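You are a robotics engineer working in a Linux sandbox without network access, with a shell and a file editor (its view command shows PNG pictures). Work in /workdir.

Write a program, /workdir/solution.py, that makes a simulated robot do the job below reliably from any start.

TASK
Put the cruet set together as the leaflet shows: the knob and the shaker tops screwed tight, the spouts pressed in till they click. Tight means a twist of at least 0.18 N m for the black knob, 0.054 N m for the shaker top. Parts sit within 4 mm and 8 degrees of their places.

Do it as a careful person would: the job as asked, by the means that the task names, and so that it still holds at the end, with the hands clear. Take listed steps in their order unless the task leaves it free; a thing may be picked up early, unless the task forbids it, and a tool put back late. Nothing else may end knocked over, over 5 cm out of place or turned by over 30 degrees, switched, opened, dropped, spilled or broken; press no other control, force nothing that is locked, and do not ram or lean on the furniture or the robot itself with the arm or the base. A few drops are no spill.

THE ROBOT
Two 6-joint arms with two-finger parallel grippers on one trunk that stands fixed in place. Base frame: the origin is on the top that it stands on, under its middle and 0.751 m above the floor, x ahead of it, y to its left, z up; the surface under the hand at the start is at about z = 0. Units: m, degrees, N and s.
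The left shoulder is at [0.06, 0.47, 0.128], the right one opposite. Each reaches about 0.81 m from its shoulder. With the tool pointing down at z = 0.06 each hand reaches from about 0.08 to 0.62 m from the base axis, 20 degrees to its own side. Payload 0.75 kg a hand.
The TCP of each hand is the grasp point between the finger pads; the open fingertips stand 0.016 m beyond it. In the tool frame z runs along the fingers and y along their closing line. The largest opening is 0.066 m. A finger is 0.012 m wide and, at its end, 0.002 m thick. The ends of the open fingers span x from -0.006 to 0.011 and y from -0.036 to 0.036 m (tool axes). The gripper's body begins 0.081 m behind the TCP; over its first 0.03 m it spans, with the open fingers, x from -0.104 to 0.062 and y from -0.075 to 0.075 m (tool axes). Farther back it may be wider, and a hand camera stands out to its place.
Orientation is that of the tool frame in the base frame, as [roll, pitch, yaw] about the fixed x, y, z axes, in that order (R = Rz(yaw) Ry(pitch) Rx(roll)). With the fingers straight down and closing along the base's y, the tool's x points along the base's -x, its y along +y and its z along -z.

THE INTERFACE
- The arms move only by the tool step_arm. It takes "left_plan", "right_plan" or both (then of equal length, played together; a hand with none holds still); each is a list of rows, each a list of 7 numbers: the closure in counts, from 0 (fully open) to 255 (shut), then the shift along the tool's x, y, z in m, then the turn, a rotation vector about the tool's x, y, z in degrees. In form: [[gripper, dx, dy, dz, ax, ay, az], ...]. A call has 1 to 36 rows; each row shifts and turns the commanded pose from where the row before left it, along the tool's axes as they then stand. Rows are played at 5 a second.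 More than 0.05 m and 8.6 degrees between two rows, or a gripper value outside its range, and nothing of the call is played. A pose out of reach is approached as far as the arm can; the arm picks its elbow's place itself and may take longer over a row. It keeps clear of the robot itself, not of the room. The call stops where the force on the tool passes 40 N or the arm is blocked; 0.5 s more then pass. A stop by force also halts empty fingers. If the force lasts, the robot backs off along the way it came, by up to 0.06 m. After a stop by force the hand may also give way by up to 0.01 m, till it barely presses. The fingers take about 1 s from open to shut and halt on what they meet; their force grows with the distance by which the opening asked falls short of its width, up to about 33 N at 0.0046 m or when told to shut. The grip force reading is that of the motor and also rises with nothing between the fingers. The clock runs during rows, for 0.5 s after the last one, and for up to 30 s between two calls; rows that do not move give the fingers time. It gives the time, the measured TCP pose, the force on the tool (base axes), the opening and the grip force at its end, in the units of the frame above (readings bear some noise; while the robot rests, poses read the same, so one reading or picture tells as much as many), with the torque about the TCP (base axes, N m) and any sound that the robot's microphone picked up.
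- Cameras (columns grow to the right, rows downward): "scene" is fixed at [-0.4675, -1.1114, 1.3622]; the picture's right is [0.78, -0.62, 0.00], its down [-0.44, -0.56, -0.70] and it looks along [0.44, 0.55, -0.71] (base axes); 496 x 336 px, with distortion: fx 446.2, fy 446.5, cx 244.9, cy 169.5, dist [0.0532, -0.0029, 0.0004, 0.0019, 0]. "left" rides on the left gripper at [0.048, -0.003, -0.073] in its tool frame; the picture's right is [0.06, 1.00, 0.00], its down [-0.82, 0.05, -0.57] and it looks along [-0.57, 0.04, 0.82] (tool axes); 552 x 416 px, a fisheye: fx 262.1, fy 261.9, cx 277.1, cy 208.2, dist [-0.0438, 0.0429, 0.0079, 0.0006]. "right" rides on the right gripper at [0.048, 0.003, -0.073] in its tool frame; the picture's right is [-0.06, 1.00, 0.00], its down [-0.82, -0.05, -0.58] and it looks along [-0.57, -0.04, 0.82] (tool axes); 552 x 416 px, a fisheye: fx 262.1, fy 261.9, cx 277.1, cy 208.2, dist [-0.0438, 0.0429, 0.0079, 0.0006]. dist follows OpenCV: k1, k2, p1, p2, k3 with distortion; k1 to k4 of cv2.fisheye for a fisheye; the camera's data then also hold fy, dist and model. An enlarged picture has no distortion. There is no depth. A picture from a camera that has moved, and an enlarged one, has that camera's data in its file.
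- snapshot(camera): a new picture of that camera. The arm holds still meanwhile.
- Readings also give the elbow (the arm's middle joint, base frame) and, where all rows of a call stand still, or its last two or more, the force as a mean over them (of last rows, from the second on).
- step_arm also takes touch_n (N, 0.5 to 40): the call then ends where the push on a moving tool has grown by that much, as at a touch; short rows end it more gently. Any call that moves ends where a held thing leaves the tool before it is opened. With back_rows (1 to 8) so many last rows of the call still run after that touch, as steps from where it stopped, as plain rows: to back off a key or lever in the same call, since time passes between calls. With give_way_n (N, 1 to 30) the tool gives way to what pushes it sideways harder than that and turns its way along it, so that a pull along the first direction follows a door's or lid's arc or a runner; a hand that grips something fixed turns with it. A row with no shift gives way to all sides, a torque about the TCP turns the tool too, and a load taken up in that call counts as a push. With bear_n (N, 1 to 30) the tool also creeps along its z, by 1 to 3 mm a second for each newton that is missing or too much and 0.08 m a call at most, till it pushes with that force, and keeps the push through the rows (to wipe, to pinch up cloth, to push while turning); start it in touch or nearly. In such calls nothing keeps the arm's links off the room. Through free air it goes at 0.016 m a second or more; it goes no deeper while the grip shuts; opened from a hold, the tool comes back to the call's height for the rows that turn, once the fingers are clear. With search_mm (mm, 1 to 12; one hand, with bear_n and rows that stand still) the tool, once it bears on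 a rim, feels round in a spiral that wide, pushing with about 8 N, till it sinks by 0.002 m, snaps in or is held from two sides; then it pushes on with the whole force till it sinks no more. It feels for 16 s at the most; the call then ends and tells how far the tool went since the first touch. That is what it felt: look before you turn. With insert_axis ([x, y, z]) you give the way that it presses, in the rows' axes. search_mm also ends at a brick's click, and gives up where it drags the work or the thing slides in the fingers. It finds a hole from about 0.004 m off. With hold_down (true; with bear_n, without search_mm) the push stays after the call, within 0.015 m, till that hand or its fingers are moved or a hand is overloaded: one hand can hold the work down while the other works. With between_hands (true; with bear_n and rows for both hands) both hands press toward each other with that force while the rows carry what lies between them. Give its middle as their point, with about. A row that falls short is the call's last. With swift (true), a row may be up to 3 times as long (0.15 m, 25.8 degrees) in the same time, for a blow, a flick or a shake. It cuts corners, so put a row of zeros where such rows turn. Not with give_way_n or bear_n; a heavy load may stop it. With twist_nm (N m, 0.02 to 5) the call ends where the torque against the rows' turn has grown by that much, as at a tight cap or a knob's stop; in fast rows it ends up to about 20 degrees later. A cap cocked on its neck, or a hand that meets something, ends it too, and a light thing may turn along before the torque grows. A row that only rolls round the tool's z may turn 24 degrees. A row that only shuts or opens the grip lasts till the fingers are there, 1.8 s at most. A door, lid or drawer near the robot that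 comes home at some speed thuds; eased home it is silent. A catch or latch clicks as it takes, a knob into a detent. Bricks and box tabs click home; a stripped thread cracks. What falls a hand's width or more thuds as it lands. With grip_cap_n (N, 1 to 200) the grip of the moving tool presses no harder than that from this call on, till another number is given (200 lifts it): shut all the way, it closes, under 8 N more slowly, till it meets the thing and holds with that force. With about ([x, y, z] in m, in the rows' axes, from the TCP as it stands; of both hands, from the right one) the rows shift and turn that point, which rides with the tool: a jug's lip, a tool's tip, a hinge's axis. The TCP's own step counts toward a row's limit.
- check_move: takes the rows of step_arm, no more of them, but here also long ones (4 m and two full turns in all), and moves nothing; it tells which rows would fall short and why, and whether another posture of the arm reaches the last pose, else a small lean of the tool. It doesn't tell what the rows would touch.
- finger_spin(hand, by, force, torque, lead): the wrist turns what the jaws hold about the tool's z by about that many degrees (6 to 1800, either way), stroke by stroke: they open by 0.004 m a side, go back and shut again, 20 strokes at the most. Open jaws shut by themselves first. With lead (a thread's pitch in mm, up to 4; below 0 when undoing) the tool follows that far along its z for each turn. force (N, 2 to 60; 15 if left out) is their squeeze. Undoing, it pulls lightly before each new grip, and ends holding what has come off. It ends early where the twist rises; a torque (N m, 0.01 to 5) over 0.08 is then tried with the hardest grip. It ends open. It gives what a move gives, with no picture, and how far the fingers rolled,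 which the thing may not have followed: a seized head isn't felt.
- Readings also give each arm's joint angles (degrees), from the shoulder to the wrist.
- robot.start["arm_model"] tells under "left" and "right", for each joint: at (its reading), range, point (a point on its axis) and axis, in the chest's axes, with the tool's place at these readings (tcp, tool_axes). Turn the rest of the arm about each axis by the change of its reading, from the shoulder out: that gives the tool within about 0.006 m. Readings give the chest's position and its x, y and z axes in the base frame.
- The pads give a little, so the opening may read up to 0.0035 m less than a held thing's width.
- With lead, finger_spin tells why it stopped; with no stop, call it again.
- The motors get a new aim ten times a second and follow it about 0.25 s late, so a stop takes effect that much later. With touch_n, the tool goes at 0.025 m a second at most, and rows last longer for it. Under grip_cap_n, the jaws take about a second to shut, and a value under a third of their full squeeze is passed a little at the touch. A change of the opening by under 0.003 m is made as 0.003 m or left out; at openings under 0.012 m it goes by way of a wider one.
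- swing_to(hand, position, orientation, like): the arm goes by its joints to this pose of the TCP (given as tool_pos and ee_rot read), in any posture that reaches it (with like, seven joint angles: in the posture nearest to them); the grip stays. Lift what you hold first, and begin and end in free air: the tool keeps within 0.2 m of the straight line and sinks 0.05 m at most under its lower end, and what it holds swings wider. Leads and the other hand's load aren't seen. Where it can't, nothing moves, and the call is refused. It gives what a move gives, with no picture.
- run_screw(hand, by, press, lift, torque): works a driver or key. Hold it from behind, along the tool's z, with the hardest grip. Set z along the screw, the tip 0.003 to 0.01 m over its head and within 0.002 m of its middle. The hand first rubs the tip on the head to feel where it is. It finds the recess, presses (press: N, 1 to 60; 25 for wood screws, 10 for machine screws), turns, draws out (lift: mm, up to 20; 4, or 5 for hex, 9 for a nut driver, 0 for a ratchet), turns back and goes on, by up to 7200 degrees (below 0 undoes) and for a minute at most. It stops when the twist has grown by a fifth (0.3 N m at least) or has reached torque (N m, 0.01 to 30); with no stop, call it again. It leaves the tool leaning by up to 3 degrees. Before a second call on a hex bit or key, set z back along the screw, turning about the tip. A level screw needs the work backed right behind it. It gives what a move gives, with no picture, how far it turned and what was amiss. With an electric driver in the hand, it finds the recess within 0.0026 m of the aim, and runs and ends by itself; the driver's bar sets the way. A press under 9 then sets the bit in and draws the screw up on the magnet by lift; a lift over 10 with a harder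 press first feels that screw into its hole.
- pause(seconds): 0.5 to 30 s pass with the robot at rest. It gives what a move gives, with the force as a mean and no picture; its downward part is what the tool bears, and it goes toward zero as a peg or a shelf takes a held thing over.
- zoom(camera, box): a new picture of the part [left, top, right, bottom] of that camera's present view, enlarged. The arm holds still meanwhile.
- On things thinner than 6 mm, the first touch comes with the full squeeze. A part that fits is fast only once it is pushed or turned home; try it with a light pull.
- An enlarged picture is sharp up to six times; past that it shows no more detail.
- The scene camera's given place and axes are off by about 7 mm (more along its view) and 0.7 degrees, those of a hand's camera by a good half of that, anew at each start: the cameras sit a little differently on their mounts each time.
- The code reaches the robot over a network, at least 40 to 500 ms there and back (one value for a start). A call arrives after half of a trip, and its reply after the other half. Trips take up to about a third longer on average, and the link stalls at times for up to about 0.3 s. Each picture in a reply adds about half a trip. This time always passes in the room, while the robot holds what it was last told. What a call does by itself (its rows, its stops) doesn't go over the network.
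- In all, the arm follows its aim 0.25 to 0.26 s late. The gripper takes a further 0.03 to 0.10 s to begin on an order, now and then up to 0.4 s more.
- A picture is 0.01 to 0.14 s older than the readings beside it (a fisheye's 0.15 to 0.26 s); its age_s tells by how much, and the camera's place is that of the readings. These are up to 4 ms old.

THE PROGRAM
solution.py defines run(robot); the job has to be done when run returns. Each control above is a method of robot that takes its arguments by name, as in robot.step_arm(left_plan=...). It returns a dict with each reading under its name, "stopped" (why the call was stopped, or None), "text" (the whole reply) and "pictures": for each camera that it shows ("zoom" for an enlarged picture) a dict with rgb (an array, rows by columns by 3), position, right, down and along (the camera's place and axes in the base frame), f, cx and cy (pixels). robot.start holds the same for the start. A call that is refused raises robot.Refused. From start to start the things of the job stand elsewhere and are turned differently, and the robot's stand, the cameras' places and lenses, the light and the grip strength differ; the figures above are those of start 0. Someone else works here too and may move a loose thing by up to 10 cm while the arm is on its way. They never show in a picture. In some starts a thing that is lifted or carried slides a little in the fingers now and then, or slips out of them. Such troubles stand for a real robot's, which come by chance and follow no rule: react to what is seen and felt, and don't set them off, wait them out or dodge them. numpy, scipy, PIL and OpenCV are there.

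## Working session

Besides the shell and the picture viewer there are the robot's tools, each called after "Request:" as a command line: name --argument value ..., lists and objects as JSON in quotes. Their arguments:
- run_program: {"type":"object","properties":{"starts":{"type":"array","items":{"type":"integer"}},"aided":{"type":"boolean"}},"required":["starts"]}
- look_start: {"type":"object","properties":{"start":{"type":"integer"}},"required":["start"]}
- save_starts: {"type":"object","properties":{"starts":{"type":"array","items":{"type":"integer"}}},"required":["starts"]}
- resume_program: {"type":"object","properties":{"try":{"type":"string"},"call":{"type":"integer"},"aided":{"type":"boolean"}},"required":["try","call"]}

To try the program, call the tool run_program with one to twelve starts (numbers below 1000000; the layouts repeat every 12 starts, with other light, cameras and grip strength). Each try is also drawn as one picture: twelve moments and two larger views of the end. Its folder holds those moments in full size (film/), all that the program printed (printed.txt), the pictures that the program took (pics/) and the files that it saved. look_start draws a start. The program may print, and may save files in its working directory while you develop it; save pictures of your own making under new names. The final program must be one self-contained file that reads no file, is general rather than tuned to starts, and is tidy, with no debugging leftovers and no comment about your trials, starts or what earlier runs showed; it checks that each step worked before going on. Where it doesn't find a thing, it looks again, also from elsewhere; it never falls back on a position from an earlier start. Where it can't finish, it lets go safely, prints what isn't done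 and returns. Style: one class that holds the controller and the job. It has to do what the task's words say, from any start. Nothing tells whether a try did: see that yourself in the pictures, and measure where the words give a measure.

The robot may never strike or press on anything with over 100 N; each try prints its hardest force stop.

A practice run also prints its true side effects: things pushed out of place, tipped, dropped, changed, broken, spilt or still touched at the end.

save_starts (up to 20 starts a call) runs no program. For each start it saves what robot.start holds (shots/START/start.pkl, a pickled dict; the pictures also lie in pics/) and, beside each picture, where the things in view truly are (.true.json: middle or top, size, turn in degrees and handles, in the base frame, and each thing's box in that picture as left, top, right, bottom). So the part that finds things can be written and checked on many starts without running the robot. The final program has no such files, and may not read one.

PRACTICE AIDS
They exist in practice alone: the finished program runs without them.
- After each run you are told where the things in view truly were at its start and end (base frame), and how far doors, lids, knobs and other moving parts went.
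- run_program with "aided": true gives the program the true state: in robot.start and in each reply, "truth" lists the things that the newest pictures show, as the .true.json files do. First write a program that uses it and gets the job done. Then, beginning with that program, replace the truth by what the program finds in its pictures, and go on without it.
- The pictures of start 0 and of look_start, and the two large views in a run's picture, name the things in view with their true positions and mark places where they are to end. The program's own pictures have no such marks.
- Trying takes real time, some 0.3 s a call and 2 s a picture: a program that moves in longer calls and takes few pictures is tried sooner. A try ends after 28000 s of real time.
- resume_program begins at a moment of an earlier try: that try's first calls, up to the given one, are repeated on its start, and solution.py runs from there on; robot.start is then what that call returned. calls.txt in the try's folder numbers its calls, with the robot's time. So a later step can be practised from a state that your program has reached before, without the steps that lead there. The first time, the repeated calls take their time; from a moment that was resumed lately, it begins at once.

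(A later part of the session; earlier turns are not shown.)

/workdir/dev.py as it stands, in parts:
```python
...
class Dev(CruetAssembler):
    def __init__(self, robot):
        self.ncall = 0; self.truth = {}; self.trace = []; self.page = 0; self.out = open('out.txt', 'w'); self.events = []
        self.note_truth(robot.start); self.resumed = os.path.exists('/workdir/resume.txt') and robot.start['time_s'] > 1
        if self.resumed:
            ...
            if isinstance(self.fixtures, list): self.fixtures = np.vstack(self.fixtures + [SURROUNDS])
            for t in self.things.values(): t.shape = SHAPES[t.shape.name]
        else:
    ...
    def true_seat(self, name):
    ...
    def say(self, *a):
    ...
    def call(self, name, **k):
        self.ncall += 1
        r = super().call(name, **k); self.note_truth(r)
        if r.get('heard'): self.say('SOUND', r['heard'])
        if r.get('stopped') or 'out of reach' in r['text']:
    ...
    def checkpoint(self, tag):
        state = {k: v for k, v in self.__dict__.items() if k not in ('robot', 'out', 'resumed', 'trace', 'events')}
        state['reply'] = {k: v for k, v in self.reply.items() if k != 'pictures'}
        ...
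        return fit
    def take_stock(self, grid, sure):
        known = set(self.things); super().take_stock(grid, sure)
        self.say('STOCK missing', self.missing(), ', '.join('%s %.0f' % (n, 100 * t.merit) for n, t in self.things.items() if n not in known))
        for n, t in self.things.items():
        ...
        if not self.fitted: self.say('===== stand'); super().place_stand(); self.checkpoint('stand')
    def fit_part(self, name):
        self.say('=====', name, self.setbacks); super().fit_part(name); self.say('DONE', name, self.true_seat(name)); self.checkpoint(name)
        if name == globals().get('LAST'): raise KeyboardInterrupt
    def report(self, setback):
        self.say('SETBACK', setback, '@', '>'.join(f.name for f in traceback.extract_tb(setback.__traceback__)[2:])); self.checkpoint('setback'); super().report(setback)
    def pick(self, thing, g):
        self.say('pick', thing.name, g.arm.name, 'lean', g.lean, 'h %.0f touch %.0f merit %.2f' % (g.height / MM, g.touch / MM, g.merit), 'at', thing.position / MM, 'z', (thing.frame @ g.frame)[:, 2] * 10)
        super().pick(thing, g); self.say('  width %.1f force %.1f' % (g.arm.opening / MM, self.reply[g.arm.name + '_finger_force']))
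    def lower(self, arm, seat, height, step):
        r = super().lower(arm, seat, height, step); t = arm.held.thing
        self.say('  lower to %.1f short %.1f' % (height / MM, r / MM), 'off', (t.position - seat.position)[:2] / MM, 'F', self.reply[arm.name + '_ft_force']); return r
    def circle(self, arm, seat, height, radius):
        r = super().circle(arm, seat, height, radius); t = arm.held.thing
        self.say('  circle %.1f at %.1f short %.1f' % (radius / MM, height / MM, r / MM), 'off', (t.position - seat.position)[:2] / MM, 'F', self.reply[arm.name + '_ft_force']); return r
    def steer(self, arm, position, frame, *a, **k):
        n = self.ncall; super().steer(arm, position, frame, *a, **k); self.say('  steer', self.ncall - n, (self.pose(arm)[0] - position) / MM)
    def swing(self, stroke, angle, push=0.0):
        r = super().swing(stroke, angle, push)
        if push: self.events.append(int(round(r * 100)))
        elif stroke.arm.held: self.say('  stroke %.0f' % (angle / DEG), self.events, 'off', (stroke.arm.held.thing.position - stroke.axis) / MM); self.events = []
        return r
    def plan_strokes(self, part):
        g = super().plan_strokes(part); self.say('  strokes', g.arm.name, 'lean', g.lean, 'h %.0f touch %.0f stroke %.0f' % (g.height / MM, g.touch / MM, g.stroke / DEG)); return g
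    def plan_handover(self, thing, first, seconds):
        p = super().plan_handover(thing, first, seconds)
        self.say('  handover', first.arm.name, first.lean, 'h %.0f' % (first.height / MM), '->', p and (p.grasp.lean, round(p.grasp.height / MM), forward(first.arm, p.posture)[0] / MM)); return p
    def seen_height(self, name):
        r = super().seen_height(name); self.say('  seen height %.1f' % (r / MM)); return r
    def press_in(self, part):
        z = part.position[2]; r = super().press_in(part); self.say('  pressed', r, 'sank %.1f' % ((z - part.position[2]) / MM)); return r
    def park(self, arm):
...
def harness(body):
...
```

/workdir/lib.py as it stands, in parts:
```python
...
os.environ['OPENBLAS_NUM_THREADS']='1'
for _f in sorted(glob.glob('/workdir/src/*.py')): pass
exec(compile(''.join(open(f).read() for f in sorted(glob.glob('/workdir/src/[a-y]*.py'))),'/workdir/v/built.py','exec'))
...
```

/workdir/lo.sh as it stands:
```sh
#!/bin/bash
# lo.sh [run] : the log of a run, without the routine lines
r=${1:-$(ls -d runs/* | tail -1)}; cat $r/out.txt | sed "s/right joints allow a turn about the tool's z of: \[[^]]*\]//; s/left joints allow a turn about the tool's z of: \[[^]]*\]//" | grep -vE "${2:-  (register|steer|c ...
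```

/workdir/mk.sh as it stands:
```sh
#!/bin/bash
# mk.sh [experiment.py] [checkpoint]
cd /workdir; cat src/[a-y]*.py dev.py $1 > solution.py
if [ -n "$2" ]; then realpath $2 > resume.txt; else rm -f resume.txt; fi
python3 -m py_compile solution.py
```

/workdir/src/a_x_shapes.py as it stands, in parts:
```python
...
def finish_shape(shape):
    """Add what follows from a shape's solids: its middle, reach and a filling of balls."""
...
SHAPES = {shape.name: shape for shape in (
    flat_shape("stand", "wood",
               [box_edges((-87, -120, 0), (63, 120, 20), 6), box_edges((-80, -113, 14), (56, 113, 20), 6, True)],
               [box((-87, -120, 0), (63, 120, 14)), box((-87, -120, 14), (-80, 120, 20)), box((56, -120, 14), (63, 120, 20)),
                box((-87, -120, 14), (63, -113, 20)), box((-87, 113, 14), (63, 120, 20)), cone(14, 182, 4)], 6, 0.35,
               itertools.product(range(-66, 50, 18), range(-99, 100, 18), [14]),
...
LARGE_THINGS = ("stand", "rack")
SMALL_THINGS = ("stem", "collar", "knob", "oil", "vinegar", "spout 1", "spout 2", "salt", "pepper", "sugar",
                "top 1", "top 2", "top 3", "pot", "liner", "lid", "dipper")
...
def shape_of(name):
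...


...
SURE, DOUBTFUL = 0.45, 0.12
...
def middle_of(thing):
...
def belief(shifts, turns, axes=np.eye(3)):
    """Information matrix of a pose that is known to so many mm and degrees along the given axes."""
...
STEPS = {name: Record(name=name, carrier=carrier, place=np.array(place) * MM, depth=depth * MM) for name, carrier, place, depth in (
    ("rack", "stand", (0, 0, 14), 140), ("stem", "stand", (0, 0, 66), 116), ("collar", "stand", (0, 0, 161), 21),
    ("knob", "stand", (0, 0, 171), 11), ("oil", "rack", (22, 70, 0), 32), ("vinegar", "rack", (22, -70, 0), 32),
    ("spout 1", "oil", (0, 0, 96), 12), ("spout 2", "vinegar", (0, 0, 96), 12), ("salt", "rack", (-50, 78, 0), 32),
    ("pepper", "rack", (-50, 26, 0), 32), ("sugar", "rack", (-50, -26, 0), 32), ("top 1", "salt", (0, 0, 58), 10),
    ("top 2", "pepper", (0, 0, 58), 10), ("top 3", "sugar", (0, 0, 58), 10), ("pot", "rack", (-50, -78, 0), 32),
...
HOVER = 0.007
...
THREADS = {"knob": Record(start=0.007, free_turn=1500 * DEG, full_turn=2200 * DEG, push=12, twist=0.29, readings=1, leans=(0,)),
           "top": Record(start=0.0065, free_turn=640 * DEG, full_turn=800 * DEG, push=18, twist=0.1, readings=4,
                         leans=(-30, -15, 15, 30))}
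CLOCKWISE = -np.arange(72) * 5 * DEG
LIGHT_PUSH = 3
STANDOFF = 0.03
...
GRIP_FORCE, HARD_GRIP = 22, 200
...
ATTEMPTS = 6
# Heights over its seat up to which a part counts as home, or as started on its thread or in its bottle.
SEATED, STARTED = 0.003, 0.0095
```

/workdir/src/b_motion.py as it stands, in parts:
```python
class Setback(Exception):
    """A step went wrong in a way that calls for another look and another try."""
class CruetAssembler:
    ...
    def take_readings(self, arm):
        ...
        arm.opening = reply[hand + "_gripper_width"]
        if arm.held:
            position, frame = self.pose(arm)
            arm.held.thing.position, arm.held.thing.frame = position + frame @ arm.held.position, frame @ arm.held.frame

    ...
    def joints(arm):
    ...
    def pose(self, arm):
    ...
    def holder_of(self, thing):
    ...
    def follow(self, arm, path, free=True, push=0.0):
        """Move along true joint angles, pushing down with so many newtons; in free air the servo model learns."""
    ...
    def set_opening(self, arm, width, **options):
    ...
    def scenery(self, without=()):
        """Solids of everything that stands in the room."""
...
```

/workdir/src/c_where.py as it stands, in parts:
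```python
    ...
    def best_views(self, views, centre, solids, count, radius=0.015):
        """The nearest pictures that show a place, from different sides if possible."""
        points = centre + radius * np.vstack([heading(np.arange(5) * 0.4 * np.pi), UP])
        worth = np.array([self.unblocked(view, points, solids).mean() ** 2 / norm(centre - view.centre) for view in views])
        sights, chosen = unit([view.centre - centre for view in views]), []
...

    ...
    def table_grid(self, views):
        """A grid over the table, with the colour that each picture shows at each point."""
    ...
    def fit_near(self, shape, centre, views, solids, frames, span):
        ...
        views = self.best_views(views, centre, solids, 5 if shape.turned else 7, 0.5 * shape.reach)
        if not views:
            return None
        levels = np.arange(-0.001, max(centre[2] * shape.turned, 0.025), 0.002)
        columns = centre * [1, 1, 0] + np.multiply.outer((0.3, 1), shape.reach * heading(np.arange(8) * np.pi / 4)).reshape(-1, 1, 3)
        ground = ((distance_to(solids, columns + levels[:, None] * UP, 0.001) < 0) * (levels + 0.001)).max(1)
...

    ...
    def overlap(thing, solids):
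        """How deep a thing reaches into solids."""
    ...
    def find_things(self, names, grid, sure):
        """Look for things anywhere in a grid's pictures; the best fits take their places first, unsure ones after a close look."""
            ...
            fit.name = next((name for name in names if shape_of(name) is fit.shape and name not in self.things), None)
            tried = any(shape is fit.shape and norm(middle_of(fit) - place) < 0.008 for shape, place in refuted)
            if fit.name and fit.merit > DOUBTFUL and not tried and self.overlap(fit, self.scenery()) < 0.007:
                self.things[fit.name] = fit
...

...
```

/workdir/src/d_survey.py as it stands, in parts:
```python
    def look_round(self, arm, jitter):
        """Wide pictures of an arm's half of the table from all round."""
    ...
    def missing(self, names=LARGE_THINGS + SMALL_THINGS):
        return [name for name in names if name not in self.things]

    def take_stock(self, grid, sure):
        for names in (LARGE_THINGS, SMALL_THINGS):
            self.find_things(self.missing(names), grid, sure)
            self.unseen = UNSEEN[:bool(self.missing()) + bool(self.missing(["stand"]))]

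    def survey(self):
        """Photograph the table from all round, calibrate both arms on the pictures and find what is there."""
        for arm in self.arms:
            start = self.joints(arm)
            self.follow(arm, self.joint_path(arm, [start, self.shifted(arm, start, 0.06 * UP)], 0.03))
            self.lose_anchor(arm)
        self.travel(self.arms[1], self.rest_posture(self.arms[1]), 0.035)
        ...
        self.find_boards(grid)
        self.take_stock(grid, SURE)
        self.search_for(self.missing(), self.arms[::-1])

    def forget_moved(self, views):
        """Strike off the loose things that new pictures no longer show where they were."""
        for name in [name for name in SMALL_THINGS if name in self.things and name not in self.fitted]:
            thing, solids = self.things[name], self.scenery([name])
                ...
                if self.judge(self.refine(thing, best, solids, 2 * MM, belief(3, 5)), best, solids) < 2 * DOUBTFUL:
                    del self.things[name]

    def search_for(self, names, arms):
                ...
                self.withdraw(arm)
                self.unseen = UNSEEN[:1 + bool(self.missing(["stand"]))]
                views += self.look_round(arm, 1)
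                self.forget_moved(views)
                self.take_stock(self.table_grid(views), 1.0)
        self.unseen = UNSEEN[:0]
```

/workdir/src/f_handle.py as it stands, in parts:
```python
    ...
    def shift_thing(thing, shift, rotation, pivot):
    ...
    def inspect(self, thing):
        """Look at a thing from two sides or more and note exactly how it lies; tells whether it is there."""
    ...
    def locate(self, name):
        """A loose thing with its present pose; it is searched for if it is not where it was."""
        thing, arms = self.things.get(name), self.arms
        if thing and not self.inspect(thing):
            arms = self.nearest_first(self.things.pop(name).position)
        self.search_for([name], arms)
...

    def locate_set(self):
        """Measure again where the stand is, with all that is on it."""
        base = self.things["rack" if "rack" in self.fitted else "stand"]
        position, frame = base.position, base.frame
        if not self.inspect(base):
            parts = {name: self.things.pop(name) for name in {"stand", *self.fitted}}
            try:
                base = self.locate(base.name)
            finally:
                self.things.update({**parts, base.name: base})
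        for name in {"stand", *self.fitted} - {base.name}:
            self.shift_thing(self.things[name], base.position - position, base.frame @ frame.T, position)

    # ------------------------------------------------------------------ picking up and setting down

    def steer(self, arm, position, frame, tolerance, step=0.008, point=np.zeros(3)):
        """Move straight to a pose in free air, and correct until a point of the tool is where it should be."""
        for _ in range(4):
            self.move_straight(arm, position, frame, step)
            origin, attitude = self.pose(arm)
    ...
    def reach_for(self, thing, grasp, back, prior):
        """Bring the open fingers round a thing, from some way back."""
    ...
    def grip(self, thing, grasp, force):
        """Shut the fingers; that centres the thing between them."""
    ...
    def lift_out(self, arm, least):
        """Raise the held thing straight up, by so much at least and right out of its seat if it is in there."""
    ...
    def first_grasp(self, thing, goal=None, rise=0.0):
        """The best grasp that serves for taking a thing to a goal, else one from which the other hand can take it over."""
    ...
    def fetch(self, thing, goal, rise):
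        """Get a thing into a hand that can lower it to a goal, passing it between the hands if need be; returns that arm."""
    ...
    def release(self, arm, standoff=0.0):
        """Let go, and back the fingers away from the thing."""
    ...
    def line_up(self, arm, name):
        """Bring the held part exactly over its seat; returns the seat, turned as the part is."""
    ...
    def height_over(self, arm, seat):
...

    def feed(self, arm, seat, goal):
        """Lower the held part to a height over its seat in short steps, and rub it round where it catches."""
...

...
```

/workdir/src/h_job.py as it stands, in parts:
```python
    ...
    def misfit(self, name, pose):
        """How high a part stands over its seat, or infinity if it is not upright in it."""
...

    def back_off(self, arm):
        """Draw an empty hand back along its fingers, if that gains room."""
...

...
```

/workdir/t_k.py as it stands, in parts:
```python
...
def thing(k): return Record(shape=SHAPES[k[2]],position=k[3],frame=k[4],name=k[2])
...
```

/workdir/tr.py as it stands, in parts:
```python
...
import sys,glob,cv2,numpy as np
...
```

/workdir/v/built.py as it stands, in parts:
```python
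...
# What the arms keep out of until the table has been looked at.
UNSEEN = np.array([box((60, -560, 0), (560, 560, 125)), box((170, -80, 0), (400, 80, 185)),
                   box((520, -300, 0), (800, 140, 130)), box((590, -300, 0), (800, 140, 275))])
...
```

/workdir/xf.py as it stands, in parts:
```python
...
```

```bash
cd /workdir; cp -r src src_bak2; python3 - <<'E'
import re
def sub(f, a, b, n=1):
    s=open(f).read(); assert s.count(a)>=1, (f,a); open(f,'w').write(s.replace(a,b) if n==0 else s.replace(a,b,n))
f='src/f_handle.py'
s=open(f).read()
a=s.index('    def locate_set(self):'); b=s.index('    # ------------------------------------------------------------------ picking up')
s=s[:a]+'''    def locate_set(self):
        """Measure again where the stand is; all that is on it counts as one thing meanwhile."""
        parts = {name: self.things.pop(name) for name in ["stand"] + self.fitted}
        base = parts.get("rack", parts["stand"])
        origin, attitude = base.position, base.frame
        solids = np.vstack([placed_solids(part.shape.solids, part.position, part.frame) for part in parts.values()])
        SHAPES["set"] = Record(**{**vars(base.shape), "name": "set", "solids": placed_solids(solids, -origin @ attitude, attitude.T)})
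        self.things["set"] = Record(name="set", shape=SHAPES["set"], position=origin, frame=attitude)
        try:
            found = self.locate("set")
        finally:
            self.things.pop("set", None)
            self.things.update(parts)
        shift, twist = (found.position - origin) * [1, 1, 0], turn_vector(found.frame @ attitude.T) * UP
        trust = 0.4 if norm(shift) < 0.004 and norm(twist) < 1.2 * DEG else 1
        for part in parts.values():
            self.shift_thing(part, trust * shift, turn(trust * twist), origin)

'''+s[b:]
open(f,'w').write(s)
sub(f,'''        if thing and not self.inspect(thing):
''','''        if thing and not any(self.inspect(thing) for _ in range(1 if thing.shape.turned else 2)):
''')
sub('src/c_where.py','''        points = centre + radius * np.vstack([heading(np.arange(5) * 0.4 * np.pi), UP])
        worth''','''        if not views:
            return []
        points = centre + radius * np.vstack([heading(np.arange(5) * 0.4 * np.pi), UP])
        worth''')
sub('src/c_where.py','''            tried = any(shape is fit.shape and norm(middle_of(fit) - place) < 0.008 for shape, place in refuted)
            if fit.name and fit.merit > DOUBTFUL and not tried and self.overlap(fit, self.scenery()) < 0.007:''','''            tried = [norm(middle_of(fit) - place) for shape, place in refuted if shape is fit.shape]
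            if fit.name and fit.merit > DOUBTFUL and len(tried) < 4 and min(tried, default=1) > 0.008 \\
                    and self.overlap(fit, self.scenery()) < 0.007:''')
f='src/d_survey.py'
sub(f,'''        return [name for name in names if name not in self.things]

    def take_stock(self, grid, sure):
        for names in (LARGE_THINGS, SMALL_THINGS):
            self.find_things(self.missing(names), grid, sure)
            self.unseen = UNSEEN[:bool(self.missing()) + bool(self.missing(["stand"]))]
''','''        return [name for name in names if name not in self.things]

    def take_stock(self, names, grid, sure):
        """Find things in a grid's pictures, the large ones first."""
        for turned in (False, True):
            self.find_things([name for name in self.missing(names) if shape_of(name).turned == turned], grid, sure)
            self.unseen = self.blanket(names)

    def blanket(self, names):
        """What the arms keep out of while some things may be anywhere."""
        lost = self.missing(names)
        return UNSEEN[:bool(lost) + bool({"stand", "set"} & set(lost))]
''')
sub(f,'''        self.take_stock(grid, SURE)
''','''        self.take_stock(self.missing(), grid, SURE)
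''')
sub(f,'''        """Strike off the loose things that new pictures no longer show where they were."""
''','''        """Strike off the loose things that new pictures no longer show where they were; returns their names."""
        moved = []
''')
sub(f,'''                    del self.things[name]
''','''                    moved.append(self.things.pop(name).name)
        return moved
''')
sub(f,'''                self.unseen = UNSEEN[:1 + bool(self.missing(["stand"]))]
                views += self.look_round(arm, 1)
                self.forget_moved(views)
                self.take_stock(self.table_grid(views), 1.0)
''','''                self.unseen = self.blanket(names)
                views += self.look_round(arm, 1)
                names = names + [name for name in self.forget_moved(views) if name not in names]
                self.take_stock(names, self.table_grid(views), 1.0)
''')
sub('src/a_x_shapes.py','box((170, -80, 0), (400, 80, 185))','box((170, -80, 0), (400, 80, 185))') if 0 else None
sub('dev.py','''    def take_stock(self, grid, sure):
        known = set(self.things); super().take_stock(grid, sure)
        self.say('STOCK missing', self.missing(),''','''    def take_stock(self, names, grid, sure):
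        known = set(self.things); super().take_stock(names, grid, sure)
        self.say('STOCK missing', self.missing(names),''')
sub('dev.py','''        self.ncall += 1
''','''        self.ncall += 1
        if self.reply['time_s'] - self.t0 > globals().get('CAP', 4500): self.say('TIME CAP'); raise KeyboardInterrupt
''')
sub('dev.py','''self.events = []
        self.note''','''self.events = []; self.t0 = robot.start['time_s']
        self.note''')
sub('dev.py',"'trace', 'events')","'trace', 'events', 't0')")
E
cat > xp.py <<'E'
CAP=600
def body(d):
    d.fit_part('pot')
    name='liner'; d.locate_set(); part=d.locate(name); seat=d.seat_of(name)
    arm=d.fetch(part, seat, seat.depth+HOVER); seat=d.line_up(arm,name); d.checkpoint('liner_over')
    d.feed(arm, seat, seat.depth-0.008)
    position, frame = d.pose(arm)
    for push in (2,4,6,8,10,12,14,16,18,20,22,24):
        for k in range(6):
            h=d.height_over(arm, seat)
            position[2] = d.pose(arm)[0][2]
            d.follow(arm, [inverse(arm, position, frame)[0]], free=False, push=push)
            d.say('push',push,'h %.1f'%(d.height_over(arm,seat)/MM),'off',(part.position-seat.position)[:2]/MM,'F',d.reply[arm.name+'_ft_force'], d.true_seat('liner'), d.true_seat('pot'))
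            if h-d.height_over(arm, seat)<1*MM: break
        if d.height_over(arm, seat)<1*MM: break
    d.follow(arm, [d.joints(arm)], free=False)
    d.release(arm); d.seen_height(name); d.say(d.true_seat('liner'))
    seat=d.seat_of(name); part.position, part.frame = seat.position, seat.frame; d.fitted.append(name); d.checkpoint('liner')
    d.fit_part('lid'); d.fit_part('dipper')
run=harness(body)
E
./mk.sh xp.py runs/037_start0/ck_0882_top3_done.pkl
```

```text
(no output)
```

Request:
resume_program --try "037_start0" --call 882 --aided true

```text
start 0: the program ran to its end; ended at 1644 s after 0 calls; force stops 0; side effects: none; picture: runs/039_start0/film.png
truly, at the start (base frame, m): cruet stand middle [0.282, 0.007, 0.091], turned -92.0 degrees; holed rack middle [0.376, 0.29, 0.036], turned -90.0 degrees; wooden stem middle [0.274, 0.39, 0.058], turned -90.0 degrees; white collar middle [0.269, 0.325, 0.015], turned -90.0 degrees; oil bottle middle [0.419, -0.165, 0.064], turned 56.0 degrees; vinegar bottle middle [0.437, -0.453, 0.022], turned -177.0 degrees; salt caster middle [0.339, -0.18, 0.044], turned -75.0 degrees; pepper caster middle [0.324, -0.256, 0.044], turned 153.0 degrees; sugar caster middle [0.12, -0.344, 0.018], turned -87.0 degrees; mustard pot middle [0.49, -0.246, 0.018], turned -88.0 degrees; blue liner middle [0.257, 0.211, 0.037], turned 113.0 degrees; mustard lid middle [0.205, 0.168, 0.018], turned -93.0 degrees; mustard dipper middle [0.219, -0.34, 0.05], turned -90.0 degrees; black knob middle [0.269, 0.26, 0.027], turned -90.0 degrees; pouring spout middle [0.285, -0.339, 0.022], turned -114.0 degrees; pouring spout middle [0.251, -0.241, 0.022], turned 102.0 degrees
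truly, at the end (base frame, m): cruet stand middle [0.259, 0.012, 0.091], turned -96.0 degrees; holed rack middle [0.259, 0.011, 0.04], turned -95.0 degrees; wooden stem middle [0.271, 0.01, 0.113], turned 153.0 degrees; white collar middle [0.271, 0.01, 0.166], turned -80.0 degrees; oil bottle middle [0.298, 0.079, 0.068], turned -5.0 degrees; vinegar bottle middle [0.287, -0.063, 0.068], turned -151.0 degrees; salt caster middle [0.227, 0.094, 0.048], turned -142.0 degrees; pepper caster middle [0.222, 0.042, 0.048], turned -68.0 degrees; sugar caster middle [0.217, -0.011, 0.048], turned 155.0 degrees; mustard pot middle [0.49, -0.246, 0.018], turned -88.0 degrees; blue liner middle [0.257, 0.211, 0.037], turned 114.0 degrees; mustard lid middle [0.205, 0.168, 0.018], turned -93.0 degrees; mustard dipper middle [0.219, -0.34, 0.05], turned -90.0 degrees; black knob middle [0.271, 0.011, 0.188], turned -134.0 degrees; pouring spout middle [0.298, 0.079, 0.134], turned -139.0 degrees; pouring spout middle [0.287, -0.063, 0.134], turned -39.0 degrees
```

```bash
cd /workdir; ./lo.sh | head -30
```

```text
[882 1644s c1] ===== pot 0
[882 1644s c1] CRASH Traceback (most recent call last):
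  File "solution.py", line 2535, in run
    try: body(d)
         ~~~~^^^
  File "solution.py", line 2542, in body
    d.fit_part('pot')
    ~~~~~~~~~~^^^^^^^
  File "solution.py", line 2499, in fit_part
    self.say('=====', name, self.setbacks); super().fit_part(name); self.say('DONE', name, self.true_seat(name)); self.checkpoint(name)
                                            ~~~~~~~~~~~~~~~~^^^^^^
  File "solution.py", line 2306, in fit_part
    self.locate_set()
    ~~~~~~~~~~~~~~~^^
  File "solution.py", line 1835, in locate_set
    parts = {name: self.things.pop(name) for name in ["stand"] + self.fitted}
                   ~~~~~~~~~~~~~~~^^^^^^
KeyError: 'stand'

[882 1644s c1] END fitted 15 ; ; ; ; ; ; ; ; ; ; ; ; ; ; 
ck_0882_end.pkl 
```

```bash
cd /workdir; sed -i "s/            for t in self.things.values(): t.shape = SHAPES\[t.shape.name\]/            self.fitted = [n for n in self.fitted if n != 'stand']\n&/" dev.py; ./mk.sh xp.py runs/037_start0/ck_0882_top3_done.pkl
```

```text
(no output)
```

Request:
resume_program --try "037_start0" --call 882 --aided true

```text
start 0: the program ran to its end; ended at 2179 s after 239 calls; force stops 0; side effects: none; picture: runs/040_start0/film.png
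truly, at the start (base frame, m): cruet stand middle [0.282, 0.007, 0.091], turned -92.0 degrees; holed rack middle [0.376, 0.29, 0.036], turned -90.0 degrees; wooden stem middle [0.274, 0.39, 0.058], turned -90.0 degrees; white collar middle [0.269, 0.325, 0.015], turned -90.0 degrees; oil bottle middle [0.419, -0.165, 0.064], turned 56.0 degrees; vinegar bottle middle [0.437, -0.453, 0.022], turned -177.0 degrees; salt caster middle [0.339, -0.18, 0.044], turned -75.0 degrees; pepper caster middle [0.324, -0.256, 0.044], turned 153.0 degrees; sugar caster middle [0.12, -0.344, 0.018], turned -87.0 degrees; mustard pot middle [0.49, -0.246, 0.018], turned -88.0 degrees; blue liner middle [0.257, 0.211, 0.037], turned 113.0 degrees; mustard lid middle [0.205, 0.168, 0.018], turned -93.0 degrees; mustard dipper middle [0.219, -0.34, 0.05], turned -90.0 degrees; black knob middle [0.269, 0.26, 0.027], turned -90.0 degrees; pouring spout middle [0.285, -0.339, 0.022], turned -114.0 degrees; pouring spout middle [0.251, -0.241, 0.022], turned 102.0 degrees
truly, at the end (base frame, m): cruet stand middle [0.259, 0.012, 0.091], turned -96.0 degrees; holed rack middle [0.259, 0.011, 0.04], turned -95.0 degrees; wooden stem middle [0.271, 0.01, 0.113], turned 153.0 degrees; white collar middle [0.271, 0.01, 0.166], turned -80.0 degrees; oil bottle middle [0.298, 0.079, 0.068], turned -5.0 degrees; vinegar bottle middle [0.288, -0.063, 0.068], turned -151.0 degrees; salt caster middle [0.227, 0.094, 0.048], turned -142.0 degrees; pepper caster middle [0.222, 0.042, 0.048], turned -68.0 degrees; sugar caster middle [0.217, -0.011, 0.048], turned 155.0 degrees; mustard pot middle [0.214, -0.062, 0.037], turned -89.0 degrees; blue liner middle [0.214, -0.062, 0.046], turned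 23.0 degrees; mustard lid middle [0.205, 0.168, 0.018], turned -93.0 degrees; mustard dipper middle [0.219, -0.34, 0.05], turned -90.0 degrees; black knob middle [0.271, 0.011, 0.188], turned -134.0 degrees; pouring spout middle [0.298, 0.079, 0.134], turned -139.0 degrees; pouring spout middle [0.288, -0.063, 0.134], turned -39.0 degrees
```

```bash
cd /workdir; ./lo.sh "" "  (register|steer|check_gr|check_grip|reach_for) " | cut -c1-150 | head -90
```

```text
[882 1644s c0] ===== pot 0
[886 1656s c2]    inspect set merit 0.17 lead 0.00 sup 0.23 d [-7.2 -3.5  2.2] tilt 0 
[891 1672s c4]    inspect set merit 0.11 lead 0.00 sup 0.20 d [-5.9 -6.3  1.4] tilt 0 
[891 1672s c4] SEARCH ['set']
[914 1724s c13]    inspect set merit 0.57 lead 0.00 sup 0.74 d [-0.6 -1.1 -1.2] tilt 0 
[914 1724s c13] STOCK missing [] set 47
[918 1736s c15]    inspect pot merit 0.75 lead 0.13 sup 0.93 d [0.4 0.9 0.1] tilt 90 TRUE [3.1 0.6 0.4] tilt 90
[918 1736s c15]   handover right -75 h 17 -> (0, 48, array([ 196.5, -103.5,  199. ]))
[918 1736s c15] pick pot right lean -75 h 17 touch 11 merit 1.15 at [ 463.9 -247.2   18.3] z [-2.7 -0.1 -9.6]
[926 1750s c16]   width 35.0 force 19.0
[926 1750s c16]   handover right -75 h 17 -> (0, 48, array([222.5, 138.4, 168.1]))
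[944 1794s c19]    sight_in pot sup 0.85 n 66 d [-1.  -0.6 -0.5] rot [-0. -0. -0.] sh [0.1] sd [0.3 0.4 1.2]
[946 1798s c20]    sight_in pot sup 0.85 n 109 d [-0.9 -0.7  0.4] rot [ 0.  -0.1 -0. ] sh [0.3 0.2] sd [0.3 0.3 0.3]
[949 1802s c20]   lower to 26.5 short 3.1 off [ 0.4 -0.4] F [1.2, -5.8, -0.7]
[950 1805s c20]   circle 1.0 at 25.0 short 0.3 off [1.2 0.8] F [-2.1, 5.6, -1.7]
[951 1807s c20]   lower to 16.4 short 0.8 off [1.4 0.4] F [1.4, -7.1, -0.3]
[952 1808s c20]   lower to 8.2 short 0.9 off [ 0.6 -0.1] F [0.3, -1.0, 0.2]
[953 1810s c20]   lower to -2.5 short 2.6 off [-0.3 -0. ] F [1.0, -0.6, 7.5]
[956 1812s c20]    seen_height pot sup 0.81 n 61 d [ 0.6  1.1 -0.2] rot [-0.6  0.2  0. ] sh [0.5] sd [0.9 0.5 0.5]
[956 1812s c20]   seen height -0.2
[956 1812s c20] DONE pot pot [2, 0, 0] t0
[960 1826s c22]    inspect set merit 0.13 lead 0.00 sup 0.20 d [-7.9 -3.4  1.2] tilt 0 
[964 1835s c23]    inspect set merit 0.15 lead 0.00 sup 0.25 d [-9.4 -2.2  2.2] tilt 0 
[964 1835s c23] SEARCH ['set']
[987 1884s c32]    inspect set merit 0.14 lead 0.00 sup 0.21 d [-7.  -2.9 -1. ] tilt 0 
[987 1884s c32] STOCK missing ['set'] 
[1009 1950s c50]    inspect set merit 0.63 lead 0.00 sup 0.77 d [-0.1 -1.7  0.1] tilt 0 
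[1009 1950s c50] STOCK missing [] set 44
[1013 1963s c51]    inspect liner merit 0.74 lead 0.05 sup 0.90 d [-1.6  0.  -1.2] tilt 0 TRUE [3.7 0.7 1.5] tilt 0
[1013 1963s c51] pick liner left lean 0 h 49 touch 10 merit 2.11 at [253.3 210.3   9. ] z [  0.  -0. -10.]
[1021 1974s c52]   width 26.9 force 19.2
[1025 1984s c52]    sight_in liner sup 0.89 n 51 d [-1.9 -1.   0.7] rot [-0.  0.  0.] sh [0.1] sd [0.3 0.4 1.5]
[1028 1989s c53]    sight_in liner sup 0.88 n 166 d [-1.9 -1.   0.9] rot [0.  0.1 0. ] sh [0.  0.4 0.1] sd [0.3 0.2 0.2]
[1032 1994s c53]   lower to 36.7 short 3.4 off [-0.1 -1.4] F [0.9, -5.7, 2.6]
[1033 1997s c53]   circle 1.0 at 35.6 short 4.5 off [ 0.2 -1.9] F [-1.5, 6.9, 3.1]
[1034 2000s c53]   circle 1.6 at 35.6 short 4.1 off [ 0.2 -1.1] F [-3.1, 6.5, 1.8]
[1035 2003s c53]   circle 2.2 at 35.6 short 4.0 off [-0.5 -1.6] F [1.5, -5.2, 2.3]
[1036 2006s c53]   circle 2.8 at 35.6 short 3.4 off [-0.2 -1.4] F [1.8, -4.9, 2.7]
[1037 2009s c53]   circle 3.4 at 35.6 short 2.7 off [-0.8 -0.7] F [-2.0, 8.1, 2.5]
[1038 2012s c53]   circle 4.0 at 35.6 short 2.2 off [-1.2 -0.1] F [-2.2, 5.6, 0.1]
[1039 2013s c53]   lower to 31.5 short 5.0 off [-0.9 -1.5] F [0.1, 1.9, 5.8]
[1040 2016s c53]   circle 1.0 at 32.0 short 3.8 off [-0.2 -1.1] F [-2.2, 4.9, 1.8]
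[1041 2017s c53] push 2 h 35.8 off [-0.1 -0.6] F [-0.3, 2.5, 0.9] liner [2, -1, 36] t2 pot [1, -1, 0] t2
[1042 2018s c53] push 4 h 34.8 off [-0.3  0.8] F [0.1, 0.6, 8.2] liner [1, 0, 35] t2 pot [1, 0, 0] t0
[1043 2019s c53] push 4 h 34.9 off [-0.2  0.8] F [-0.9, 3.0, 3.4] liner [2, -1, 35] t2 pot [1, 0, 0] t0
[1044 2020s c53] push 6 h 34.9 off [-0.1  0.8] F [0.5, -1.0, 0.8] liner [2, -1, 35] t2 pot [1, 0, 0] t0
[1045 2022s c53] push 8 h 34.8 off [-0.2  0.9] F [0.6, -4.4, 7.6] liner [2, 0, 35] t2 pot [1, 0, 0] t0
[1046 2022s c53] push 10 h 34.8 off [-0.2  1.2] F [-0.4, 1.4, 4.4] liner [2, 0, 35] t3 pot [1, 0, 0] t0
[1047 2024s c53] push 12 h 34.8 off [-0.   0.5] F [-2.8, 7.2, 10.5] liner [2, -1, 35] t2 pot [1, 0, 0] t0
[1048 2025s c53] push 14 h 34.7 off [-0.   0.4] F [-1.3, -0.5, 8.3] liner [2, -1, 35] t2 pot [1, -1, 0] t0
[1049 2026s c53] push 16 h 34.7 off [-0.   0.4] F [-1.8, 3.2, 10.4] liner [2, -1, 35] t2 pot [1, 0, 0] t0
[1050 2027s c53] push 18 h 33.1 off [-0.1  0.9] F [-0.7, 0.2, 11.9] liner [1, 0, 33] t2 pot [1, 0, 0] t0
[1051 2028s c53] push 18 h 26.3 off [-0.4  1.9] F [-0.5, 4.0, 13.0] liner [1, 0, 26] t2 pot [1, 0, 0] t0
[1052 2029s c53] push 18 h 25.0 off [-0.4  1.6] F [1.0, -2.7, 14.3] liner [1, 0, 25] t2 pot [1, 0, 0] t0
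[1053 2030s c53] push 18 h 24.1 off [-0.4  1.5] F [0.7, -3.7, 16.3] liner [1, 0, 24] t2 pot [1, 0, 0] t0
[1054 2031s c53] push 20 h 21.8 off [-0.5  1.8] F [1.5, -4.3, 16.1] liner [1, 0, 22] t2 pot [1, 0, 0] t0
[1055 2032s c53] push 20 h 21.8 off [-0.4  1.7] F [0.4, -2.6, 15.0] liner [1, 0, 22] t2 pot [1, 0, 0] t0
[1056 2033s c53] push 22 h 19.7 off [-0.5  1.7] F [-0.2, 1.3, 13.3] liner [1, 0, 20] t2 pot [1, 0, 0] t0
[1057 2034s c53] push 22 h 19.5 off [-0.7  1.8] F [2.1, -1.5, 15.4] liner [1, 0, 19] t2 pot [1, 0, 0] t0
[1058 2035s c54] push 24 h 14.9 off [-1.1  1.7] F [2.0, -5.9, 17.1] liner [1, 1, 15] t3 pot [1, 0, 0] t0
[1059 2036s c54] push 24 h 0.7 off [-1.2  2. ] F [-0.1, 1.7, 17.1] liner [1, 0, 1] t2 pot [1, 0, 0] t0
[1060 2037s c54] push 24 h 0.4 off [-1.   1.4] F [0.9, -3.9, 19.3] liner [1, 0, 1] t2 pot [1, 0, 0] t0
[1064 2042s c54]    seen_height liner sup 0.72 n 46 d [-0.   0.4  1.5] rot [-1.6  0.4  0. ] sh [0.7] sd [0.9 0.6 0.5]
[1064 2042s c54]   seen height 1.5
[1064 2042s c54] liner [1, 0, 1] t2
[1064 2042s c54] ===== lid 0
[1068 2056s c56]    inspect set merit 0.13 lead 0.00 sup 0.20 d [-6.1 -4.7  3.8] tilt 0 
[1072 2064s c57]    inspect set merit 0.12 lead 0.00 sup 0.19 d [-9.  -5.   2.1] tilt 0 
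[1072 2064s c57] SEARCH ['set']
[1097 2120s c65]    inspect set merit 0.17 lead 0.00 sup 0.25 d [-9.8  0.3  1.7] tilt 0 
[1097 2120s c65] STOCK missing ['set'] 
[1121 2179s c73]    inspect set merit 0.18 lead 0.00 sup 0.24 d [-6.2 -2.7  0.3] tilt 0 
[1121 2179s c73] STOCK missing ['set'] 
[1121 2179s c73] CRASH Traceback (most recent call last):
  File "solution.py", line 2536, in run
    try: body(d)
         ~~~~^^^
  File "solution.py", line 2559, in body
    d.fit_part('lid'); d.fit_part('dipper')
    ~~~~~~~~~~^^^^^^^
  File "solution.py", line 2500, in fit_part
    self.say('=====', name, self.setbacks); super().fit_part(name); self.say('DONE', name, self.true_seat(name)); self.checkpoint(name)
                                            ~~~~~~~~~~~~~~~~^^^^^^
  File "solution.py", line 2306, in fit_part
    self.locate_set()
    ~~~~~~~~~~~~~~~^^
  File "solution.py", line 1842, in locate_set
    found = self.locate("set")
  File "solution.py", line 1830, in locate
    raise Setback("the %s is nowhere to be seen" % name)
```

```bash
cd /workdir; python3 tr.py '040*' 886 914 4
```

```text
(no output)
```

View /workdir/v/t.jpg

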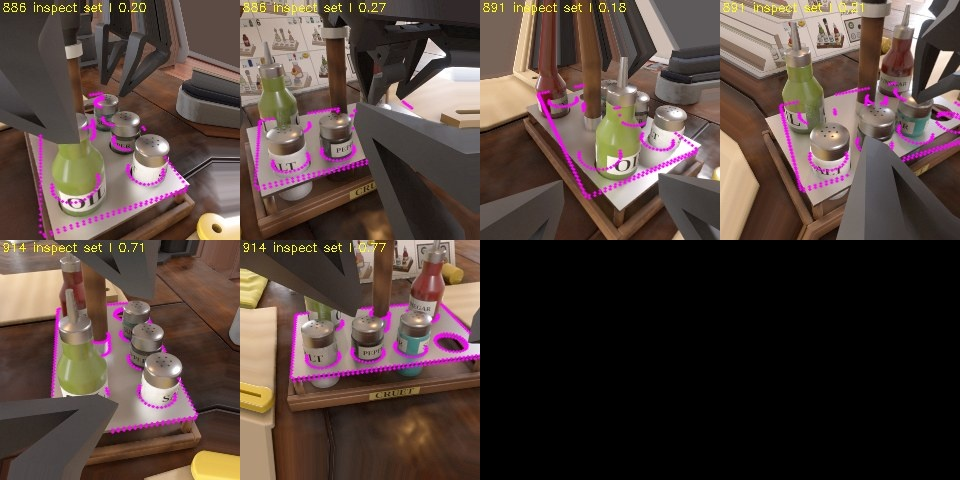

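```bash
cd /workdir; cat > ed.py <<'E'
def sub(f, a, b, n=1):
    f = f if '.' in f else __import__('glob').glob('/workdir/src/'+f+'*.py')[0]
    s=open(f).read(); assert s.count(a)>=1, (f,a); open(f,'w').write(s.replace(a,b) if n==0 else s.replace(a,b,n))
def between(f, a, b, new):
    f = f if '.' in f else __import__('glob').glob('/workdir/src/'+f+'*.py')[0]
    s=open(f).read(); i=s.index(a); j=s.index(b,i+1) if b else len(s); open(f,'w').write(s[:i]+new+s[j:])
E
python3 - <<'E'
from ed import *
sub('f_','''        SHAPES["set"] = Record(**{**vars(base.shape), "name": "set", "solids": placed_solids(solids, -origin @ attitude, attitude.T)})
''','''        solids = placed_solids(solids, -origin @ attitude, attitude.T)
        SHAPES["set"] = finish_shape(Record(**{**vars(base.shape), "name": "set", "solids": solids}))
''')
between('f_','    def press_in(self, part):',None,'''    def press_in(self, part, seat):
        """Push a part down ever harder till it is home, clicks or cannot be pushed harder; tells whether it clicked."""
        if not self.holder_of(part):
            grasp = self.first_grasp(part)
            self.reach_for(part, grasp, grasp.retreat, belief(2, 1))
            self.grip(part, grasp, GRIP_FORCE)
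        arm, push, clicked, spare = self.holder_of(part), 6, False, 3
        self.set_opening(arm, 0, grip_cap_n=HARD_GRIP)
        position, frame = self.pose(arm)
        while push < 40 and spare and not clicked and self.reply[arm.name + "_ft_force"][2] < 33:
            position[2] = self.pose(arm)[0][2]
            self.follow(arm, [inverse(arm, position, frame)[0]], free=False, push=push)
            clicked = "snap" in str(self.reply.get("heard"))
            if self.pose(arm)[0][2] > position[2] - 4 * MM:
                push += 3
            spare -= part.shape.name != "spout" and self.height_over(arm, seat) < 2 * MM
        self.follow(arm, [self.joints(arm)], free=False)
        return clicked
''')
between('h_','    def fit_part(self, name):','    def back_off','''    def fit_part(self, name):
        """Put a part in its place, unless it is there already, and make it fast."""
        part, kind = self.things.get(name), shape_of(name).name
        height, free_turn, tolerance = np.inf, 0.0, SEATED
        self.locate_set()
        seat = self.seat_of(name)
        if not self.holder_of(part):
            part = self.locate(name)
            height = self.misfit(name, part)
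        if height > (STARTED.get(kind, SEATED) if self.setbacks < 3 else SEATED):
            arm = self.fetch(part, seat, seat.depth + HOVER)
            seat = self.line_up(arm, name)
            if kind in THREADS:
                free_turn = THREADS[kind].free_turn - self.start_thread(arm, seat)
            else:
                self.feed(arm, seat, max(STARTED.get(kind, 0) - 3 * MM, 0))
        if kind in THREADS:
            self.screw_tight(part, free_turn)
        elif kind in STARTED and not self.press_in(part, seat) and kind == "spout":
            tolerance = 1.3 * MM
        if arm := self.holder_of(part):
            self.release(arm)
        if self.seen_height(name) > tolerance:
            raise Setback("the %s does not sit in its place" % name)
        seat = self.seat_of(name)
        part.position, part.frame = seat.position, seat.frame
        self.fitted.append(name)

''')
between('a_x','# Heights over its seat up to',None,'''# Heights over its seat up to which a part counts as home, and as started if it has to be screwed or pressed home.
SEATED = 0.003
STARTED = {"knob": 0.0095, "top": 0.0095, "spout": 0.0095, "liner": 0.041, "lid": 0.0055, "dipper": 0.023}
''')
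sub('dev.py','''    def press_in(self, part):
        z = part.position[2]; r = super().press_in(part); self.say('  pressed', r, 'sank %.1f' % ((z - part.position[2]) / MM)); return r''','''    def press_in(self, part, seat):
        z = part.position[2]; n = self.ncall; r = super().press_in(part, seat); self.say('  pressed', r, 'sank %.1f' % ((z - part.position[2]) / MM), 'to %.1f' % ((part.position - seat.position)[2] / MM), self.ncall - n); return r''')
E
grep -n "pressed\|lower to" runs/029_start0/out.txt runs/028_start0/out.txt 2>/dev/null | head -12 | cut -c1-150; ls runs/040_start0 | grep ck_
```

```text
runs/029_start0/out.txt:9:[495 889s cpu3]   lower to 26.2 short -1.2 off [0.33 0.13] F [0.5, 0.7, -0.3]
runs/029_start0/out.txt:10:[496 890s cpu3]   lower to 16.0 short 0.0 off [ 0.21 -0.22] F [0.2, 0.3, -0.1]
runs/029_start0/out.txt:11:[497 892s cpu3]   lower to 7.0 short 1.2 off [0.26 0.77] F [0.0, 0.1, 1.0]
runs/029_start0/out.txt:12:[498 893s cpu3]   lower to -2.5 short 2.4 off [0.51 0.97] F [-0.4, -1.6, 3.6]
runs/029_start0/out.txt:29:[527 961s cpu8]   lower to 27.3 short 0.2 off [-1.12  0.23] F [-0.5, 0.4, 0.7]
runs/029_start0/out.txt:30:[528 963s cpu8]   lower to 18.5 short 0.6 off [-0.37  0.01] F [0.3, 0.4, -0.1]
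runs/029_start0/out.txt:31:[529 964s cpu8]   lower to 10.1 short 0.6 off [-0.12  0.37] F [0.0, 0.0, 0.3]
runs/029_start0/out.txt:32:[530 966s cpu8]   lower to -2.5 short 3.1 off [0.54 0.77] F [-0.7, -1.0, 6.2]
runs/028_start0/out.txt:15:[459 823s cpu3]   lower to 6.5 short 1.1 off [0.42 0.05] F [-1.8, -1.2, 0.6]
runs/028_start0/out.txt:16:[460 824s cpu3]   lower to -0.5 short 2.2 off [0.61 0.23] F [-2.0, -2.2, 2.6]
ck_0956_pot.pkl
ck_1031_liner_over.pkl
ck_1064_liner.pkl
ck_1121_end.pkl
```

```bash
cd /workdir; python3 - <<'E'
from ed import *
between('f_','    def feed(self, arm, seat, goal):','    def press_in','''    def feed(self, arm, seat, goal, enough=0.0):
        """Lower the held part to a height over its seat in short steps, and rub it round where it catches above enough."""
        part = arm.held.thing
        while (height := self.height_over(arm, seat)) > goal + 2 * MM:
            stride = 0.009 if height > seat.depth - 0.02 else 0.014
            caught = self.lower(arm, seat, max(height - stride, goal - 2.5 * MM), 0.004) > 2.2 * MM
            height = self.height_over(arm, seat)
            for radius, deeper in RUBS:
                if caught and height > goal + 2 * MM:
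                    self.circle(arm, seat, height - deeper, radius)
                    caught = self.height_over(arm, seat) > max(height - 2.2 * MM, goal + 2 * MM)
            if caught and self.height_over(arm, seat) > max(goal + 2 * MM, enough):
                raise Setback("the %s does not go into its place" % part.name)
            if caught:
                return
            if height < seat.depth - 2 * MM:
                offset = part.position - seat.position
                seat.position += 0.5 * (offset - seat.frame[:, 2] * (offset @ seat.frame[:, 2]))

''')
sub('f_','''        self.follow(arm, [self.joints(arm)], free=False)
        return clicked''','''        self.follow(arm, [self.joints(arm)], free=False)
        if self.height_over(arm, seat) > STARTED[part.shape.name]:
            raise Setback("the %s cannot be pressed in" % part.name)
        return clicked''')
sub('h_','''        if height > (STARTED.get(kind, SEATED) if self.setbacks < 3 else SEATED):''','''        askew = kind in THREADS and self.setbacks > 2 and height > THREADS[kind].start - 1.5 * MM
        if height > STARTED.get(kind, SEATED) or askew:''')
sub('h_','''            else:
                self.feed(arm, seat, max(STARTED.get(kind, 0) - 3 * MM, 0))''','''            elif kind in STARTED:
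                self.feed(arm, seat, STARTED[kind] - 2 * MM, seat.depth - 1.2 * MM)
            else:
                self.feed(arm, seat, 0)''')
sub('h_','''                if arm.held:
                    self.lift_out(arm, 0)
                else:''','''                if arm.held and self.is_started(arm.held.thing):
                    self.release(arm)
                elif arm.held:
                    self.lift_out(arm, 0)
                else:''')
sub('h_','''    def seen_height(self''','''    def is_started(self, part):
        """Whether a part is so far in its seat that it would take its carrier along if it were lifted."""
        return part.shape.name in STARTED and STEPS[part.name].carrier in ("stand", *self.fitted) \\
            and self.misfit(part.name, part) < STARTED[part.shape.name]

    def seen_height(self''')
sub('a_x','"liner": 0.041, "lid": 0.0055, "dipper": 0.023}','"liner": 0.038, "lid": 0.0045, "dipper": 0.02}')
sub('a_x','LIGHT_PUSH = 3','''# Radius of each circle with which a caught part is rubbed in, and how much deeper the hand aims meanwhile.
RUBS = np.array([(1.0, 4.5), (1.6, 4.5), (2.2, 4.5), (2.8, 4.5), (3.4, 5.5), (1.8, 8), (4.0, 5.5), (2.6, 8)]) * MM
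LIGHT_PUSH = 3''')
E
echo "CAP=900" > xr.py; cat xf.py >> xr.py; ./mk.sh xr.py runs/037_start0/ck_0882_top3_done.pkl
```

```text
(no output)
```

Request:
resume_program --try "037_start0" --call 882 --aided true

```text
start 0: the program ran to its end; ended at 2104 s after 228 calls; force stops 0; side effects: none; picture: runs/041_start0/film.png
truly, at the start (base frame, m): cruet stand middle [0.282, 0.007, 0.091], turned -92.0 degrees; holed rack middle [0.376, 0.29, 0.036], turned -90.0 degrees; wooden stem middle [0.274, 0.39, 0.058], turned -90.0 degrees; white collar middle [0.269, 0.325, 0.015], turned -90.0 degrees; oil bottle middle [0.419, -0.165, 0.064], turned 56.0 degrees; vinegar bottle middle [0.437, -0.453, 0.022], turned -177.0 degrees; salt caster middle [0.339, -0.18, 0.044], turned -75.0 degrees; pepper caster middle [0.324, -0.256, 0.044], turned 153.0 degrees; sugar caster middle [0.12, -0.344, 0.018], turned -87.0 degrees; mustard pot middle [0.49, -0.246, 0.018], turned -88.0 degrees; blue liner middle [0.257, 0.211, 0.037], turned 113.0 degrees; mustard lid middle [0.205, 0.168, 0.018], turned -93.0 degrees; mustard dipper middle [0.219, -0.34, 0.05], turned -90.0 degrees; black knob middle [0.269, 0.26, 0.027], turned -90.0 degrees; pouring spout middle [0.285, -0.339, 0.022], turned -114.0 degrees; pouring spout middle [0.251, -0.241, 0.022], turned 102.0 degrees
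truly, at the end (base frame, m): cruet stand middle [0.259, 0.012, 0.091], turned -96.0 degrees; holed rack middle [0.259, 0.011, 0.04], turned -95.0 degrees; wooden stem middle [0.271, 0.01, 0.113], turned 153.0 degrees; white collar middle [0.271, 0.01, 0.166], turned -80.0 degrees; oil bottle middle [0.298, 0.079, 0.068], turned -5.0 degrees; vinegar bottle middle [0.287, -0.063, 0.068], turned -151.0 degrees; salt caster middle [0.227, 0.094, 0.048], turned -142.0 degrees; pepper caster middle [0.222, 0.042, 0.048], turned -68.0 degrees; sugar caster middle [0.217, -0.011, 0.048], turned 155.0 degrees; mustard pot middle [0.213, -0.061, 0.037], turned -86.0 degrees; blue liner middle [0.213, -0.06, 0.046], turned -150.0 degrees; mustard lid middle [0.212, -0.06, 0.074], turned -99.0 degrees; mustard dipper middle [0.211, -0.061, 0.078], turned 32.0 degrees; black knob middle [0.271, 0.011, 0.188], turned -134.0 degrees; pouring spout middle [0.287, -0.063, 0.134], turned -39.0 degrees; shaker top middle [0.227, 0.094, 0.081], turned 108.0 degrees
Setback: the liner cannot be put in place as it was held
```

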